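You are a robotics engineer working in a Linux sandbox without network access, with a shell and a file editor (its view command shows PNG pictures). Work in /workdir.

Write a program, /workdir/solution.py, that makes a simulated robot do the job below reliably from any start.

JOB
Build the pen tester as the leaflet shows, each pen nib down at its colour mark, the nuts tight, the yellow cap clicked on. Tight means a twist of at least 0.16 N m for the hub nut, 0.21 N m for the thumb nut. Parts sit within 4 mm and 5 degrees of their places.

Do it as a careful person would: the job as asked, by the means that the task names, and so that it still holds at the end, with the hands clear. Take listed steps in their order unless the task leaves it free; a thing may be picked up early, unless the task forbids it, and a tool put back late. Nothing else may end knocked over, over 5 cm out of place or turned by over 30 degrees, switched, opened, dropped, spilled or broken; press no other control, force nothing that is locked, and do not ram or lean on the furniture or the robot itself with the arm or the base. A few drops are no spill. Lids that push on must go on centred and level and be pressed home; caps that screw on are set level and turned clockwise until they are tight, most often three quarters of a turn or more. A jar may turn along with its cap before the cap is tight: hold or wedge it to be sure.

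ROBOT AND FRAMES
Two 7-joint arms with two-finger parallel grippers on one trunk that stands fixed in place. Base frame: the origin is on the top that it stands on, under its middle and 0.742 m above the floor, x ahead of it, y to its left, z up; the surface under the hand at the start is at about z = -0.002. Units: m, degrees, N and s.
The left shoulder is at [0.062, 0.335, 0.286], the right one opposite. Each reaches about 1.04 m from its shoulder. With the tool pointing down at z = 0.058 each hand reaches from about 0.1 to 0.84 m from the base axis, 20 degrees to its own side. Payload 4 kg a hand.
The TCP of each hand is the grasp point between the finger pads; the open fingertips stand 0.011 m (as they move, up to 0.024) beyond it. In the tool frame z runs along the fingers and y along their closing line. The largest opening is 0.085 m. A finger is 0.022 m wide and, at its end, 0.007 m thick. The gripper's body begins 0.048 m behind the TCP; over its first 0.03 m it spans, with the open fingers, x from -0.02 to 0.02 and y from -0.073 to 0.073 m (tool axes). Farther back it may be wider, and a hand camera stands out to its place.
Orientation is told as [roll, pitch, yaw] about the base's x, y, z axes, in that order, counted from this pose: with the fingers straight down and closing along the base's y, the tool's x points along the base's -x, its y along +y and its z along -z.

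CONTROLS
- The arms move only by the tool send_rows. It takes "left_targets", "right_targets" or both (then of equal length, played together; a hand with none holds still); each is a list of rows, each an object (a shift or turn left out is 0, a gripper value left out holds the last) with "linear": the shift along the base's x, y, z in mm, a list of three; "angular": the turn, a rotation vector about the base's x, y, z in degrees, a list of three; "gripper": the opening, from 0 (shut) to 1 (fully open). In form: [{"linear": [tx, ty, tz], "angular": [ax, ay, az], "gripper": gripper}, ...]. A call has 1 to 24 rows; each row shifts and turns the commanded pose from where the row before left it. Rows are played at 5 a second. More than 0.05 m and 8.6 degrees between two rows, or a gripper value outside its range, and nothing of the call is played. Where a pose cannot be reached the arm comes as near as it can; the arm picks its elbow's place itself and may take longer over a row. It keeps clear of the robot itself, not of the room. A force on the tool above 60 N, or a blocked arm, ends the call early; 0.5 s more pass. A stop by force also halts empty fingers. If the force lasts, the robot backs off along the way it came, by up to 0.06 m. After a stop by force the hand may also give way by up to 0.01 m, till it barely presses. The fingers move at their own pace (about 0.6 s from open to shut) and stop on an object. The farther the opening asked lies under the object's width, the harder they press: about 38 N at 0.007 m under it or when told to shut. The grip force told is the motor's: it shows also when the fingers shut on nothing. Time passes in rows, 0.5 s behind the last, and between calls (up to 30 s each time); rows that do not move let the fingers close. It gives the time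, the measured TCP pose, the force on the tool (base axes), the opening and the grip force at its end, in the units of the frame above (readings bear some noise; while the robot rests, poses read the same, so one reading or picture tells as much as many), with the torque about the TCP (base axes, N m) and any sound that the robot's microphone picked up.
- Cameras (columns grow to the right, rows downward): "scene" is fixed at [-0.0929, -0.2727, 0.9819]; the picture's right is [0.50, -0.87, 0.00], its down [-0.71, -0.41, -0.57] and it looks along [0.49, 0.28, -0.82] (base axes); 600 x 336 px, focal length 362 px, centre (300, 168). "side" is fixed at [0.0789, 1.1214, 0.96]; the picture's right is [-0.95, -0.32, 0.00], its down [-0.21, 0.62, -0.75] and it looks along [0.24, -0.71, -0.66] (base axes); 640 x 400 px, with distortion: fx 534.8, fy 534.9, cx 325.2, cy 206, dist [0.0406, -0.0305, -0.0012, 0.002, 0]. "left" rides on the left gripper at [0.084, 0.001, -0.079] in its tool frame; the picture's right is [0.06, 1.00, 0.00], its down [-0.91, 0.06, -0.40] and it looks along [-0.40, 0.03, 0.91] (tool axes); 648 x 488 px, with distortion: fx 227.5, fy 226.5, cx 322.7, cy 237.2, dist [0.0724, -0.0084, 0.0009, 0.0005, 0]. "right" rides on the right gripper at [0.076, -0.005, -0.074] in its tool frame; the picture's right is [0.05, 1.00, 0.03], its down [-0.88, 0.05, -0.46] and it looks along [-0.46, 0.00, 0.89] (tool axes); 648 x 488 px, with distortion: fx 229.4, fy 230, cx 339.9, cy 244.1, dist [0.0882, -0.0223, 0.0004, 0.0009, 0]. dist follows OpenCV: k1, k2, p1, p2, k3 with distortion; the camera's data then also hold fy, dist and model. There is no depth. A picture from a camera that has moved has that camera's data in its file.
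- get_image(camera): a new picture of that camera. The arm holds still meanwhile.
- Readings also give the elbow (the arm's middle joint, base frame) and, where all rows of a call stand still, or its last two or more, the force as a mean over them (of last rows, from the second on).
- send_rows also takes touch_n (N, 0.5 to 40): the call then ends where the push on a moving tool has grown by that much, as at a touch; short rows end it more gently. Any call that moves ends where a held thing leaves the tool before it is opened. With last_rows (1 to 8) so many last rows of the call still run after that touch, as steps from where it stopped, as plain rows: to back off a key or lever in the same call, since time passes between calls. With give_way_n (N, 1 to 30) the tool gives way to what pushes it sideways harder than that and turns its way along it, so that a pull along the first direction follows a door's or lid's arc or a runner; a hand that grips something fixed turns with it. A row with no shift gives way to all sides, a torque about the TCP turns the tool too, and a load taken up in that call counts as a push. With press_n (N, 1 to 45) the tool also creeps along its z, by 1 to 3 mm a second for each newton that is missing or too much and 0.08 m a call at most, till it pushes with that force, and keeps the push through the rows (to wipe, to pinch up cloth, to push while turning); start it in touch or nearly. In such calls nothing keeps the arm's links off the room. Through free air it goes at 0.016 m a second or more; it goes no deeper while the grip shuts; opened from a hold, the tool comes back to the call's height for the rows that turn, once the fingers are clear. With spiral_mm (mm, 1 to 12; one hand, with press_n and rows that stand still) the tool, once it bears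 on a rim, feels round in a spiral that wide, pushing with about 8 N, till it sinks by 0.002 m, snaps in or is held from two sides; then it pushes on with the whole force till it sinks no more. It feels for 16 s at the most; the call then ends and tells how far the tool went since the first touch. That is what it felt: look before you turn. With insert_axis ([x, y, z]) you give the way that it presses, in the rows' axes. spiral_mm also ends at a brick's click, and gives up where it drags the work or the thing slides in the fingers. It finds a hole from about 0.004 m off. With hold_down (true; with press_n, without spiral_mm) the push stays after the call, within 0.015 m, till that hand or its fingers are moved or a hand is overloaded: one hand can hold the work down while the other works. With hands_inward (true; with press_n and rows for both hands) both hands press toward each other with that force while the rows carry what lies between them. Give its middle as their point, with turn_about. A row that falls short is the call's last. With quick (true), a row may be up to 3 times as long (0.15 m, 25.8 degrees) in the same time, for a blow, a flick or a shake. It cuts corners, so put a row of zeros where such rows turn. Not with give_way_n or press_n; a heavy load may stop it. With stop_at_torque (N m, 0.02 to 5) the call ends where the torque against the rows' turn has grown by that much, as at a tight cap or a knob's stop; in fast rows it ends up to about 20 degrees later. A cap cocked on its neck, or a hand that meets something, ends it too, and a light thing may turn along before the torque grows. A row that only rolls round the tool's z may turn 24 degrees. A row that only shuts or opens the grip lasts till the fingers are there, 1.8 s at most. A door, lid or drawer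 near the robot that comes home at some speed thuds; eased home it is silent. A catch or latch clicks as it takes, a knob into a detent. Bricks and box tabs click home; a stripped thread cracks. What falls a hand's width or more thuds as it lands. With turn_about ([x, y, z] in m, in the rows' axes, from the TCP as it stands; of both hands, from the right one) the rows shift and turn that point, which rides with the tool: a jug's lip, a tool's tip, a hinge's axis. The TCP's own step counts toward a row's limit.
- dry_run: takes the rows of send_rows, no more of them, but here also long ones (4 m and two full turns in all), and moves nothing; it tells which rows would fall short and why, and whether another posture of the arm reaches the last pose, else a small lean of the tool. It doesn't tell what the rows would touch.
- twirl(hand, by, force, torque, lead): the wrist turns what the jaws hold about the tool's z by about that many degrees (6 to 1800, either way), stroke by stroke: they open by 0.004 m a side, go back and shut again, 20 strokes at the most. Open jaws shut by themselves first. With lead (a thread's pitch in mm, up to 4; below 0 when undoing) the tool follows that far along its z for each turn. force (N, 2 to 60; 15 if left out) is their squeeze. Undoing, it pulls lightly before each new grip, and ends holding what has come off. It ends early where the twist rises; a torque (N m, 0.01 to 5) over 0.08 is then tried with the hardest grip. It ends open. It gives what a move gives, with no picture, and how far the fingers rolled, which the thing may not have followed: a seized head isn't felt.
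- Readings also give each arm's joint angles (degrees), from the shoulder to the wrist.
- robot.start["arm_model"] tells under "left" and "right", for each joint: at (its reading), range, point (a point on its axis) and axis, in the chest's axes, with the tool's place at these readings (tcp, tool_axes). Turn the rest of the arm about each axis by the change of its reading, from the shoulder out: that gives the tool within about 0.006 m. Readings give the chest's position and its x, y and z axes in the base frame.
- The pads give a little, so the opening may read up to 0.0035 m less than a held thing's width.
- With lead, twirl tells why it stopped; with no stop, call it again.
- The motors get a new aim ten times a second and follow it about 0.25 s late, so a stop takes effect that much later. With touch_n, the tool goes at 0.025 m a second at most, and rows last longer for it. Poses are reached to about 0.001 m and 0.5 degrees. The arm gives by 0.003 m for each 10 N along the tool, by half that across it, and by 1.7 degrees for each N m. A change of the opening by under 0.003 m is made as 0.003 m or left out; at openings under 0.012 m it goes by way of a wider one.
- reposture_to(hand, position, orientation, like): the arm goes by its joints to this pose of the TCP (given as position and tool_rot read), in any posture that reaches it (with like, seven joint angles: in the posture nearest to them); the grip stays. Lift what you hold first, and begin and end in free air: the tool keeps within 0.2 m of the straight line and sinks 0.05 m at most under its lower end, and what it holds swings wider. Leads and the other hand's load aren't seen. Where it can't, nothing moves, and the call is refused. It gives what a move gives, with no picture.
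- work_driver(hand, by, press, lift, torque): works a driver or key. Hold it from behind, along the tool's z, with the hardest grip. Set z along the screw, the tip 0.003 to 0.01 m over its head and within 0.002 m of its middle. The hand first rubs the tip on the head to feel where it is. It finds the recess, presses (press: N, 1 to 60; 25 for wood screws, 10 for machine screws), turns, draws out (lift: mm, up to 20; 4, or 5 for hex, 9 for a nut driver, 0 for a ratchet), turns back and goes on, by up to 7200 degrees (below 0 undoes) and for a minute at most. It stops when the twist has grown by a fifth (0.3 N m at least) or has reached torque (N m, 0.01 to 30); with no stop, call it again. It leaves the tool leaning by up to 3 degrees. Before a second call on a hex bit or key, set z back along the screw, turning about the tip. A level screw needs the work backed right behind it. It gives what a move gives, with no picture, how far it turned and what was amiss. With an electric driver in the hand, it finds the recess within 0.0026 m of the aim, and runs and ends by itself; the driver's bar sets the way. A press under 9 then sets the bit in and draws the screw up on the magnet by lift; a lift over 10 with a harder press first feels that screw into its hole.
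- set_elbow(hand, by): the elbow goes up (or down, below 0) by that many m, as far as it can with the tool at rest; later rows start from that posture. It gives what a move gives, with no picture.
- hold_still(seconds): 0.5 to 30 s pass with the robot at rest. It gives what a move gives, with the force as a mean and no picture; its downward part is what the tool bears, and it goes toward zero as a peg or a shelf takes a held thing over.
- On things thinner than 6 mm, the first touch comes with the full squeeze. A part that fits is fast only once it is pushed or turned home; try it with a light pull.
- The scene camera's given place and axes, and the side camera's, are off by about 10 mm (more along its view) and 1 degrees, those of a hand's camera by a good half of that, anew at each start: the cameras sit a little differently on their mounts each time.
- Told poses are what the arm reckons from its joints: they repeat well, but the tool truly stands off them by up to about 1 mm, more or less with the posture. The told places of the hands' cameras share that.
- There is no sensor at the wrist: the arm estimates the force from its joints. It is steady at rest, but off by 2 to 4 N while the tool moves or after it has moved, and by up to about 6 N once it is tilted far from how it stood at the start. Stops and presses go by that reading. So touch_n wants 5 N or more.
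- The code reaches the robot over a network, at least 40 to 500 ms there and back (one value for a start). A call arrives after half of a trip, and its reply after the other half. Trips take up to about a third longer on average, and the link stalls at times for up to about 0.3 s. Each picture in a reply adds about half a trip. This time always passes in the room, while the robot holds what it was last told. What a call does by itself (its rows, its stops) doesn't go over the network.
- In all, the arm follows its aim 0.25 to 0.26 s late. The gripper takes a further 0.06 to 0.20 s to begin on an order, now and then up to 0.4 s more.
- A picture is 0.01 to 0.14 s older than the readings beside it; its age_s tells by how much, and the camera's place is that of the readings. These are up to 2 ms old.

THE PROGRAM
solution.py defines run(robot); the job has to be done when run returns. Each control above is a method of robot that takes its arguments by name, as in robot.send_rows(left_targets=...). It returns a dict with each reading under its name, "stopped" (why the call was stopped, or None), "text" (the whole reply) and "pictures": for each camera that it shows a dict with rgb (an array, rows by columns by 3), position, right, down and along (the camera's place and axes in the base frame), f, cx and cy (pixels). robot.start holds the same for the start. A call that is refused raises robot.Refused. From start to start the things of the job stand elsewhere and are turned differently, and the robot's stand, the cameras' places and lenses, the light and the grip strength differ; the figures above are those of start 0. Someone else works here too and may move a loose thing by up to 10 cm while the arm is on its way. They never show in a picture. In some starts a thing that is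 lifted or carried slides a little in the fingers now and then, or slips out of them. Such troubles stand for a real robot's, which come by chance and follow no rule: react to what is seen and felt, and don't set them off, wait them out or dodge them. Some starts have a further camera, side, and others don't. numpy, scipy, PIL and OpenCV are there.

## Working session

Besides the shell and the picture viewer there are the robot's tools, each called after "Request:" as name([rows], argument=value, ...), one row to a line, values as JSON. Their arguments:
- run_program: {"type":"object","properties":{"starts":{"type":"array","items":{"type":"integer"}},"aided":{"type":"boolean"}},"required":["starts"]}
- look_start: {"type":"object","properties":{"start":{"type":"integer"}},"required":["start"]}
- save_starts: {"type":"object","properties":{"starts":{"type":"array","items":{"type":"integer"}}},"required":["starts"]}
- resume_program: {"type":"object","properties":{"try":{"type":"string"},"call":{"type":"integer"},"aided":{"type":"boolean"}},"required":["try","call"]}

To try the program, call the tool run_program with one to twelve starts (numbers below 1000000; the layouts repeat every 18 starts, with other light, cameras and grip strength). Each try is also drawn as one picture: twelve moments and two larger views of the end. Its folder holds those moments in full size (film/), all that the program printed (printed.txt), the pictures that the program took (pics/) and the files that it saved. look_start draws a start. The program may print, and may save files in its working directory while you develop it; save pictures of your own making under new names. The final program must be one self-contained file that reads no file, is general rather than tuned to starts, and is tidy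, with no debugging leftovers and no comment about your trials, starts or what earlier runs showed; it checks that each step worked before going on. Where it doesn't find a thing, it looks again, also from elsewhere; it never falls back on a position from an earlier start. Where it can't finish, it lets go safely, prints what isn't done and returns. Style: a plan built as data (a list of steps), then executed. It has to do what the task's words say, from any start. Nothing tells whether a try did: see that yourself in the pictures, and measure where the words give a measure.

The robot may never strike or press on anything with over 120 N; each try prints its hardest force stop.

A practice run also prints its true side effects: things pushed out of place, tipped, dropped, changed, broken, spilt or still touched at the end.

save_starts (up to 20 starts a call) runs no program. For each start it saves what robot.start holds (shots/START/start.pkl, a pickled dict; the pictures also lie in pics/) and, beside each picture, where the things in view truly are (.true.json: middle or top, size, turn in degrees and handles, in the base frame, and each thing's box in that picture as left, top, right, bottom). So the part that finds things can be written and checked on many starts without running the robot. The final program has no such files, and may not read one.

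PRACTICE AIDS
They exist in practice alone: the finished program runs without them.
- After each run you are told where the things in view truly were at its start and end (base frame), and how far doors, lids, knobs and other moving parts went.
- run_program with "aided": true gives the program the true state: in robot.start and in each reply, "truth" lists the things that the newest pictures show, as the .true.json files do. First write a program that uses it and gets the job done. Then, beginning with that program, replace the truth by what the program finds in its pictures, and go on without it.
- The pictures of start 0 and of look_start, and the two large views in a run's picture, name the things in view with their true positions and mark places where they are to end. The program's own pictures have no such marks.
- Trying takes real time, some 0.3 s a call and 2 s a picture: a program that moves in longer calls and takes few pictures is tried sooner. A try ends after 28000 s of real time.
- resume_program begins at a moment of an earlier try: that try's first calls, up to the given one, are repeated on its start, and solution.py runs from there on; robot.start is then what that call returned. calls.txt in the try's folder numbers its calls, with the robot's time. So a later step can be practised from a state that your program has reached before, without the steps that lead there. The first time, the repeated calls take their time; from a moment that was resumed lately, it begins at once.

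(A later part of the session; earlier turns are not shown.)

Request:
run_program(starts=[36,37,38,40,41,42,43,44], aided=true)

```text
start 36: the program ran to its end; ended at 1865 s after 914 calls; force stops 0; side effects: tester weight is still touched; picture: runs/016_start36/film.png
truly, at the start (base frame, m): drive wheel middle [0.336, -0.368, 0.011], turned -31.0 degrees; thrust bearing middle [0.119, 0.151, 0.004], turned -176.0 degrees; test plate middle [0.376, 0.463, 0.01], turned -101.0 degrees; pillar middle [0.505, 0.193, 0.034], turned -71.0 degrees; pillar middle [0.4, -0.375, 0.034], turned -108.0 degrees; pen bridge middle [0.183, -0.106, 0.004], turned 77.0 degrees; guide bush middle [0.341, -0.142, 0.014], turned -175.0 degrees; test pen middle [0.552, 0.435, 0.069], turned -104.0 degrees; pen weight middle [0.432, -0.29, 0.01], turned 49.0 degrees; guide bush middle [0.283, -0.193, 0.014], turned 103.0 degrees; test pen middle [0.539, 0.384, 0.069], turned -104.0 degrees; pen weight middle [0.272, -0.12, 0.01], turned 172.0 degrees; guide bush middle [0.691, 0.347, 0.014], turned 107.0 degrees; test pen middle [0.561, 0.487, 0.069], turned -104.0 degrees; pen weight middle [0.538, 0.219, 0.01], turned -175.0 degrees; shaft cap middle [0.216, 0.178, 0.006], turned -28.0 degrees
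truly, at the end (base frame, m): drive wheel middle [0.277, 0.088, 0.044], turned 17.0 degrees; thrust bearing middle [0.362, 0.153, 0.037], turned 140.0 degrees; test plate middle [0.361, 0.153, 0.055], turned 155.0 degrees; pillar middle [0.39, 0.269, 0.068], turned -86.0 degrees; pillar middle [0.332, 0.037, 0.068], turned -107.0 degrees; pen bridge middle [0.362, 0.153, 0.109], turned -104.0 degrees; guide bush middle [0.348, 0.098, 0.108], turned -127.0 degrees; test pen middle [0.379, 0.225, 0.115], turned -102.0 degrees; pen weight middle [0.313, -0.28, 0.11], turned -151.0 degrees; guide bush middle [0.379, 0.225, 0.108], turned 44.0 degrees; test pen middle [0.371, 0.189, 0.115], turned -148.0 degrees; pen weight middle [0.373, 0.188, 0.179], turned -172.0 degrees; guide bush middle [0.371, 0.19, 0.108], turned 106.0 degrees; test pen middle [0.348, 0.098, 0.115], turned -178.0 degrees; pen weight middle [0.35, 0.1, 0.179], turned 156.0 degrees; shaft cap middle [0.277, 0.089, 0.065], turned -26.0 degrees
#205 fit wheel at the shaft: the wheel is no longer where it was
#468 fit thumb nut at the left stud: the thumb nut slipped out of the fingers
#676 fit bush at the blue mark: the bush slipped out of the fingers
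#767 fit red pen at the red mark: the red pen is no longer where it was
#869 fit weight at the red mark: the weight slipped out of the fingers
#912 fit weight at the red mark: reposture_to was refused: it found no way there; nothing moved
#914 fit weight at the red mark: reposture_to was refused: it found no way there; nothing moved
(step):
           ~~~~~~~~~~~~~~~~~^^^^^^
  File "solution.py", line 1801, in carry_out
    if self.tries >= 3 or self.tries and "not found" in LAST[-1]: raise KeyError("gave up")  # DEV
                                                                  ^^^^^^^^^^^^^^^^^^^^^^^^^
KeyError: 'gave up'

real 1551 cpu 186

start 37: the program ran to its end; ended at 1802 s after 832 calls; force stops 0; side effects: none; picture: runs/016_start37/film.png
truly, at the start (base frame, m): drive wheel middle [0.363, 0.503, 0.01], turned -149.0 degrees; thrust bearing middle [0.307, 0.066, 0.003], turned -165.0 degrees; test plate middle [0.222, 0.506, 0.009], turned 26.0 degrees; pillar middle [0.238, -0.166, 0.034], turned -133.0 degrees; pillar middle [0.595, -0.049, 0.034], turned -169.0 degrees; pen bridge middle [0.125, 0.096, 0.003], turned -96.0 degrees; guide bush middle [0.194, 0.711, 0.014], turned 60.0 degrees; test pen middle [0.418, 0.582, 0.07], turned -88.0 degrees; pen weight middle [0.182, 0.289, 0.009], turned 97.0 degrees; guide bush middle [0.601, -0.116, 0.014], turned -75.0 degrees; test pen middle [0.419, 0.528, 0.07], turned -88.0 degrees; pen weight middle [0.249, 0.051, 0.009], turned -81.0 degrees; guide bush middle [0.466, -0.236, 0.014], turned 149.0 degrees; test pen middle [0.416, 0.636, 0.07], turned -88.0 degrees; pen weight middle [0.388, -0.073, 0.009], turned -83.0 degrees; shaft cap middle [0.119, -0.129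, 0.005], turned 93.0 degrees
truly, at the end (base frame, m): drive wheel middle [0.244, 0.174, 0.045], turned 137.0 degrees; thrust bearing middle [0.311, 0.261, 0.038], turned -119.0 degrees; test plate middle [0.311, 0.261, 0.055], turned -32.0 degrees; pillar middle [0.315, 0.137, 0.069], turned -117.0 degrees; pillar middle [0.308, 0.384, 0.069], turned -168.0 degrees; pen bridge middle [0.311, 0.261, 0.112], turned -88.0 degrees; guide bush middle [0.31, 0.3, 0.111], turned 20.0 degrees; test pen middle [0.309, 0.338, 0.117], turned -117.0 degrees; pen weight middle [0.314, 0.201, 0.183], turned 69.0 degrees; guide bush middle [0.313, 0.203, 0.111], turned 0.0 degrees; test pen middle [0.309, 0.3, 0.117], turned -153.0 degrees; pen weight middle [0.308, 0.297, 0.183], turned -81.0 degrees; guide bush middle [0.309, 0.338, 0.111], turned -102.0 degrees; test pen middle [0.313, 0.203, 0.117], turned -102.0 degrees; pen weight middle [0.31, 0.337, 0.183], turned -36.0 degrees; shaft cap middle [0.244, 0.174, 0.066], turned 169.0 degrees
#242 fit wheel at the shaft: the fingers did not get hold of the wheel
BUILT
real 1443 cpu 164

start 38: the program ran to its end; ended at 1642 s after 785 calls; force stops 0; side effects: none; picture: runs/016_start38/film.png
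truly, at the start (base frame, m): drive wheel middle [0.461, 0.003, 0.012], turned -7.0 degrees; thrust bearing middle [0.427, -0.138, 0.005], turned 96.0 degrees; test plate middle [0.111, 0.517, 0.011], turned -120.0 degrees; pillar middle [0.34, 0.105, 0.038], turned -3.0 degrees; pillar middle [0.44, 0.154, 0.038], turned -34.0 degrees; pen bridge middle [0.206, 0.005, 0.005], turned -98.0 degrees; guide bush middle [0.322, -0.083, 0.016], turned -111.0 degrees; test pen middle [0.468, 0.623, 0.078], turned -94.0 degrees; pen weight middle [0.178, 0.236, 0.011], turned 39.0 degrees; guide bush middle [0.572, 0.632, 0.016], turned -80.0 degrees; test pen middle [0.467, 0.563, 0.078], turned -94.0 degrees; pen weight middle [0.323, 0.554, 0.011], turned -17.0 degrees; guide bush middle [0.454, 0.842, 0.016], turned 123.0 degrees; test pen middle [0.472, 0.682, 0.078], turned -94.0 degrees; pen weight middle [0.103, -0.037, 0.011], turned 28.0 degrees; shaft cap middle [0.335, 0.044, 0.007], turned -107.0 degrees
truly, at the end (base frame, m): drive wheel middle [0.249, 0.226, 0.05], turned 49.0 degrees; test plate middle [0.331, 0.313, 0.062], turned 174.0 degrees; pillar middle [0.321, 0.178, 0.076], turned 9.0 degrees; pillar middle [0.341, 0.446, 0.076], turned 53.0 degrees; pen bridge middle [0.331, 0.312, 0.123], turned -94.0 degrees; guide bush middle [0.334, 0.355, 0.122], turned -81.0 degrees; test pen middle [0.338, 0.396, 0.129], turned -100.0 degrees; pen weight middle [0.328, 0.251, 0.201], turned 0.0 degrees; guide bush middle [0.326, 0.249, 0.122], turned -98.0 degrees; test pen middle [0.334, 0.355, 0.129], turned -100.0 degrees; pen weight middle [0.331, 0.355, 0.201], turned -52.0 degrees; guide bush middle [0.338, 0.396, 0.122], turned 57.0 degrees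; test pen middle [0.327, 0.249, 0.129], turned -131.0 degrees; pen weight middle [0.339, 0.394, 0.201], turned 129.0 degrees; shaft cap middle [0.248, 0.226, 0.073], turned -64.0 degrees; hub nut middle [0.331, 0.312, 0.083], turned -128.0 degrees
#747 fit weight at the red mark: the weight is no longer where it was
BUILT
real 1466 cpu 128

start 40: the program ran to its end; ended at 1673 s after 778 calls; force stops 0; side effects: none; picture: runs/016_start40/film.png
truly, at the start (base frame, m): drive wheel middle [0.552, 0.447, 0.009], turned 89.0 degrees; thrust bearing middle [0.558, -0.219, 0.002], turned 138.0 degrees; test plate middle [0.113, 0.174, 0.008], turned -74.0 degrees; pillar middle [0.484, -0.093, 0.033], turned 80.0 degrees; pillar middle [0.527, -0.497, 0.033], turned -168.0 degrees; pen bridge middle [0.317, -0.334, 0.002], turned -81.0 degrees; guide bush middle [0.482, -0.397, 0.013], turned 162.0 degrees; test pen middle [0.405, 0.321, 0.069], turned -79.0 degrees; pen weight middle [0.176, -0.235, 0.008], turned -138.0 degrees; guide bush middle [0.136, 0.378, 0.013], turned 45.0 degrees; test pen middle [0.415, 0.268, 0.069], turned -79.0 degrees; pen weight middle [0.659, -0.364, 0.008], turned 146.0 degrees; guide bush middle [0.543, -0.321, 0.013], turned -55.0 degrees; test pen middle [0.394, 0.373, 0.069], turned -79.0 degrees; pen weight middle [0.243, 0.27, 0.008], turned 95.0 degrees; shaft cap middle [0.45, -0.242, 0.004], turned 157.0 degrees
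truly, at the end (base frame, m): drive wheel middle [0.303, -0.11, 0.043], turned -5.0 degrees; thrust bearing middle [0.354, -0.014, 0.037], turned -165.0 degrees; test plate middle [0.354, -0.014, 0.054], turned -92.0 degrees; pillar middle [0.331, 0.105, 0.067], turned 57.0 degrees; pillar middle [0.378, -0.134, 0.067], turned -121.0 degrees; pen bridge middle [0.354, -0.014, 0.11], turned -79.0 degrees; guide bush middle [0.347, 0.024, 0.109], turned -144.0 degrees; test pen middle [0.34, 0.061, 0.115], turned -96.0 degrees; pen weight middle [0.365, -0.072, 0.181], turned -127.0 degrees; guide bush middle [0.34, 0.061, 0.109], turned -20.0 degrees; test pen middle [0.346, 0.024, 0.115], turned -144.0 degrees; pen weight middle [0.339, 0.059, 0.18], turned -112.0 degrees; guide bush middle [0.366, -0.071, 0.109], turned -37.0 degrees; test pen middle [0.366, -0.071, 0.115], turned 173.0 degrees; pen weight middle [0.345, 0.022, 0.18], turned 60.0 degrees; shaft cap middle [0.304, -0.11, 0.065], turned -146.0 degrees
#480 fit thumb nut at the right stud: the thumb nut slipped out of the fingers
BUILT
real 1425 cpu 84

start 41: the program ran to its end; ended at 244 s after 102 calls; force stops 0; side effects: none; picture: runs/016_start41/film.png
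truly, at the start (base frame, m): drive wheel middle [0.045, -0.098, 0.013], turned 20.0 degrees; thrust bearing middle [0.362, -0.127, 0.006], turned 1.0 degrees; test plate middle [0.244, 0.419, 0.012], turned -53.0 degrees; pillar middle [0.465, -0.176, 0.038], turned 146.0 degrees; pillar middle [0.412, -0.333, 0.038], turned -152.0 degrees; pen bridge middle [0.197, -0.263, 0.006], turned -85.0 degrees; guide bush middle [-0.001, 0.459, 0.017], turned -16.0 degrees; test pen middle [0.393, 0.415, 0.076], turned -85.0 degrees; pen weight middle [0.222, 0.554, 0.012], turned 88.0 degrees; guide bush middle [0.448, 0.029, 0.017], turned 100.0 degrees; test pen middle [0.398, 0.358, 0.076], turned -85.0 degrees; pen weight middle [0.327, -0.235, 0.012], turned 117.0 degrees; guide bush middle [0.153, 0.146, 0.017], turned -125.0 degrees; test pen middle [0.388, 0.472, 0.076], turned -85.0 degrees; pen weight middle [0.128, 0.217, 0.012], turned -48.0 degrees; shaft cap middle [0.267, -0.217, 0.008], turned -99.0 degrees
truly, at the end (base frame, m): drive wheel middle [0.045, -0.098, 0.013], turned 20.0 degrees; thrust bearing middle [0.362, -0.127, 0.006], turned 1.0 degrees; test plate middle [0.244, 0.419, 0.012], turned -53.0 degrees; pillar middle [0.465, -0.176, 0.038], turned 146.0 degrees; pillar middle [0.412, -0.333, 0.038], turned -152.0 degrees; pen bridge middle [0.197, -0.263, 0.006], turned -85.0 degrees; guide bush middle [-0.001, 0.459, 0.017], turned -16.0 degrees; test pen middle [0.393, 0.415, 0.076], turned -85.0 degrees; pen weight middle [0.222, 0.554, 0.012], turned 88.0 degrees; guide bush middle [0.448, 0.029, 0.017], turned 100.0 degrees; test pen middle [0.398, 0.358, 0.076], turned -85.0 degrees; pen weight middle [0.327, -0.235, 0.012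], turned 117.0 degrees; guide bush middle [0.153, 0.146, 0.017], turned -125.0 degrees; test pen middle [0.388, 0.472, 0.076], turned -85.0 degrees; pen weight middle [0.128, 0.217, 0.012], turned -48.0 degrees; shaft cap middle [0.267, -0.217, 0.008], turned -99.0 degrees
^^^^^^^^^^^^^^^^^^^^^^^^^^^^^^^^^^^^^^^^^^^^^^
  File "solution.py", line 407, in fit_outline
    weight = np.concatenate([edge[2] * free for edge, free in zip(edges, clear)])
                             ~~~~~~~~^~~~~~
ValueError: operands could not be broadcast together with shapes (264,) (258,) 

real 128 cpu 10

start 42: the program ran to its end; ended at 770 s after 343 calls; force stops 0; side effects: none; picture: runs/016_start42/film.png
truly, at the start (base frame, m): drive wheel middle [0.541, -0.032, 0.008], turned -72.0 degrees; thrust bearing middle [0.453, -0.158, 0.001], turned -9.0 degrees; test plate middle [0.07, 0.523, 0.007], turned 6.0 degrees; pillar middle [0.359, -0.099, 0.032], turned 14.0 degrees; pillar middle [0.409, -0.247, 0.032], turned 112.0 degrees; pen bridge middle [0.156, 0.01, 0.001], turned -108.0 degrees; guide bush middle [0.277, 0.057, 0.012], turned 48.0 degrees; test pen middle [0.502, 0.587, 0.066], turned -95.0 degrees; pen weight middle [0.37, 0.739, 0.007], turned 127.0 degrees; guide bush middle [0.295, 0.669, 0.012], turned 115.0 degrees; test pen middle [0.497, 0.534, 0.066], turned -95.0 degrees; pen weight middle [0.454, 0.103, 0.007], turned 115.0 degrees; guide bush middle [0.224, 0.386, 0.012], turned -180.0 degrees; test pen middle [0.507, 0.639, 0.066], turned -95.0 degrees; pen weight middle [0.363, -0.206, 0.007], turned -94.0 degrees; shaft cap middle [0.265, 0.422, 0.003], turned 93.0 degrees
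truly, at the end (base frame, m): drive wheel middle [0.282, 0.204, 0.042], turned -3.0 degrees; thrust bearing middle [0.357, 0.279, 0.035], turned -14.0 degrees; test plate middle [0.357, 0.279, 0.052], turned -74.0 degrees; pillar middle [0.359, -0.099, 0.032], turned 14.0 degrees; pillar middle [0.409, -0.247, 0.032], turned 112.0 degrees; pen bridge middle [0.156, 0.01, 0.001], turned -108.0 degrees; guide bush middle [0.277, 0.057, 0.012], turned 48.0 degrees; test pen middle [0.502, 0.587, 0.066], turned -95.0 degrees; pen weight middle [0.37, 0.739, 0.007], turned 127.0 degrees; guide bush middle [0.295, 0.669, 0.012], turned 115.0 degrees; test pen middle [0.497, 0.534, 0.066], turned -95.0 degrees; pen weight middle [0.454, 0.103, 0.007], turned 115.0 degrees; guide bush middle [0.224, 0.386, 0.012], turned -180.0 degrees; test pen middle [0.507, 0.639, 0.066], turned -95.0 degrees; pen weight middle [0.363, -0.206, 0.007], turned -94.0 degrees; shaft cap middle [0.265, 0.422, 0.003], turned 93.0 degrees
#343 fit cap at the shaft: the cap was not found
(step):
           ~~~~~~~~~~~~~~~~~^^^^^^
  File "solution.py", line 1801, in carry_out
    if self.tries >= 3 or self.tries and "not found" in LAST[-1]: raise KeyError("gave up")  # DEV
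                                                                  ^^^^^^^^^^^^^^^^^^^^^^^^^
KeyError: 'gave up'

real 723 cpu 214

start 43: the program ran to its end; ended at 1712 s after 797 calls; force stops 0; side effects: none; picture: runs/016_start43/film.png
truly, at the start (base frame, m): drive wheel middle [0.468, 0.088, 0.013], turned 165.0 degrees; thrust bearing middle [0.206, -0.445, 0.005], turned -178.0 degrees; test plate middle [0.26, 0.309, 0.012], turned 93.0 degrees; pillar middle [0.516, -0.18, 0.038], turned 33.0 degrees; pillar middle [0.426, -0.202, 0.038], turned -30.0 degrees; pen bridge middle [0.095, -0.205, 0.005], turned -12.0 degrees; guide bush middle [0.461, 0.161, 0.017], turned 136.0 degrees; test pen middle [0.447, 0.354, 0.076], turned -92.0 degrees; pen weight middle [0.581, 0.382, 0.012], turned -114.0 degrees; guide bush middle [0.08, 0.509, 0.017], turned -129.0 degrees; test pen middle [0.445, 0.296, 0.076], turned -92.0 degrees; pen weight middle [0.464, -0.099, 0.012], turned 49.0 degrees; guide bush middle [0.105, 0.017, 0.017], turned -124.0 degrees; test pen middle [0.449, 0.411, 0.076], turned -92.0 degrees; pen weight middle [0.426, -0.454, 0.012], turned 159.0 degrees; shaft cap middle [0.402, -0.303, 0.007], turned 154.0 degrees
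truly, at the end (base frame, m): drive wheel middle [0.248, -0.049, 0.049], turned -163.0 degrees; thrust bearing middle [0.323, 0.038, 0.042], turned -180.0 degrees; test plate middle [0.323, 0.038, 0.061], turned 31.0 degrees; pillar middle [0.32, -0.092, 0.075], turned -30.0 degrees; pillar middle [0.327, 0.169, 0.075], turned -1.0 degrees; pen bridge middle [0.323, 0.039, 0.12], turned -92.0 degrees; guide bush middle [0.321, -0.023, 0.119], turned 90.0 degrees; test pen middle [0.325, 0.119, 0.126], turned -93.0 degrees; pen weight middle [0.321, 0.079, 0.195], turned 154.0 degrees; guide bush middle [0.325, 0.12, 0.119], turned 61.0 degrees; test pen middle [0.323, 0.08, 0.126], turned -154.0 degrees; pen weight middle [0.318, -0.023, 0.195], turned 18.0 degrees; guide bush middle [0.324, 0.08, 0.119], turned -123.0 degrees; test pen middle [0.32, -0.023, 0.126], turned 176.0 degrees; pen weight middle [0.324, 0.118, 0.195], turned 175.0 degrees; shaft cap middle [0.248, -0.049, 0.072], turned -163.0 degrees
#190 fit bearing at the spindle: the bearing is no longer where it was
#233 fit wheel at the shaft: the wheel is no longer where it was
BUILT
real 1405 cpu 142

start 44: the program ran to its end; ended at 296 s after 152 calls; force stops 0; side effects: none; picture: runs/016_start44/film.png
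truly, at the start (base frame, m): drive wheel middle [0.172, 0.766, 0.008], turned -82.0 degrees; thrust bearing middle [0.495, 0.062, 0.001], turned -91.0 degrees; test plate middle [0.095, 0.584, 0.007], turned -142.0 degrees; pillar middle [0.319, -0.04, 0.033], turned -81.0 degrees; pillar middle [0.399, -0.147, 0.033], turned 150.0 degrees; pen bridge middle [0.22, -0.019, 0.001], turned -79.0 degrees; guide bush middle [0.287, 0.65, 0.012], turned -166.0 degrees; test pen middle [0.364, 0.633, 0.07], turned -84.0 degrees; pen weight middle [0.253, 0.098, 0.007], turned 93.0 degrees; guide bush middle [0.292, 0.488, 0.012], turned 163.0 degrees; test pen middle [0.373, 0.578, 0.07], turned -84.0 degrees; pen weight middle [0.167, 0.16, 0.007], turned -164.0 degrees; guide bush middle [0.06, -0.07, 0.012], turned -142.0 degrees; test pen middle [0.358, 0.689, 0.07], turned -84.0 degrees; pen weight middle [0.358, 0.078, 0.007], turned -124.0 degrees; shaft cap middle [0.118, -0.013, 0.003], turned 54.0 degrees
truly, at the end (base frame, m): drive wheel middle [0.172, 0.766, 0.008], turned -82.0 degrees; thrust bearing middle [0.495, 0.062, 0.001], turned -91.0 degrees; test plate middle [0.095, 0.584, 0.007], turned -142.0 degrees; pillar middle [0.319, -0.04, 0.033], turned -81.0 degrees; pillar middle [0.399, -0.147, 0.033], turned 150.0 degrees; pen bridge middle [0.22, -0.019, 0.001], turned -79.0 degrees; guide bush middle [0.287, 0.65, 0.012], turned -166.0 degrees; test pen middle [0.364, 0.633, 0.07], turned -84.0 degrees; pen weight middle [0.253, 0.098, 0.007], turned 93.0 degrees; guide bush middle [0.292, 0.488, 0.012], turned 163.0 degrees; test pen middle [0.373, 0.578, 0.07], turned -84.0 degrees; pen weight middle [0.167, 0.16, 0.007], turned -164.0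 degrees; guide bush middle [0.06, -0.07, 0.012], turned -142.0 degrees; test pen middle [0.358, 0.689, 0.07], turned -84.0 degrees; pen weight middle [0.358, 0.078, 0.007], turned -124.0 degrees; shaft cap middle [0.118, -0.013, 0.003], turned 54.0 degrees
#74 survey: the arm was stopped on its way
#151 survey: the arm was stopped on its way
#152 survey: the arm was stopped on its way
(step):
           ~~~~~~~~~~~~~~~~~^^^^^^
  File "solution.py", line 1801, in carry_out
    if self.tries >= 3 or self.tries and "not found" in LAST[-1]: raise KeyError("gave up")  # DEV
                                                                  ^^^^^^^^^^^^^^^^^^^^^^^^^
KeyError: 'gave up'

real 170 cpu 10
```

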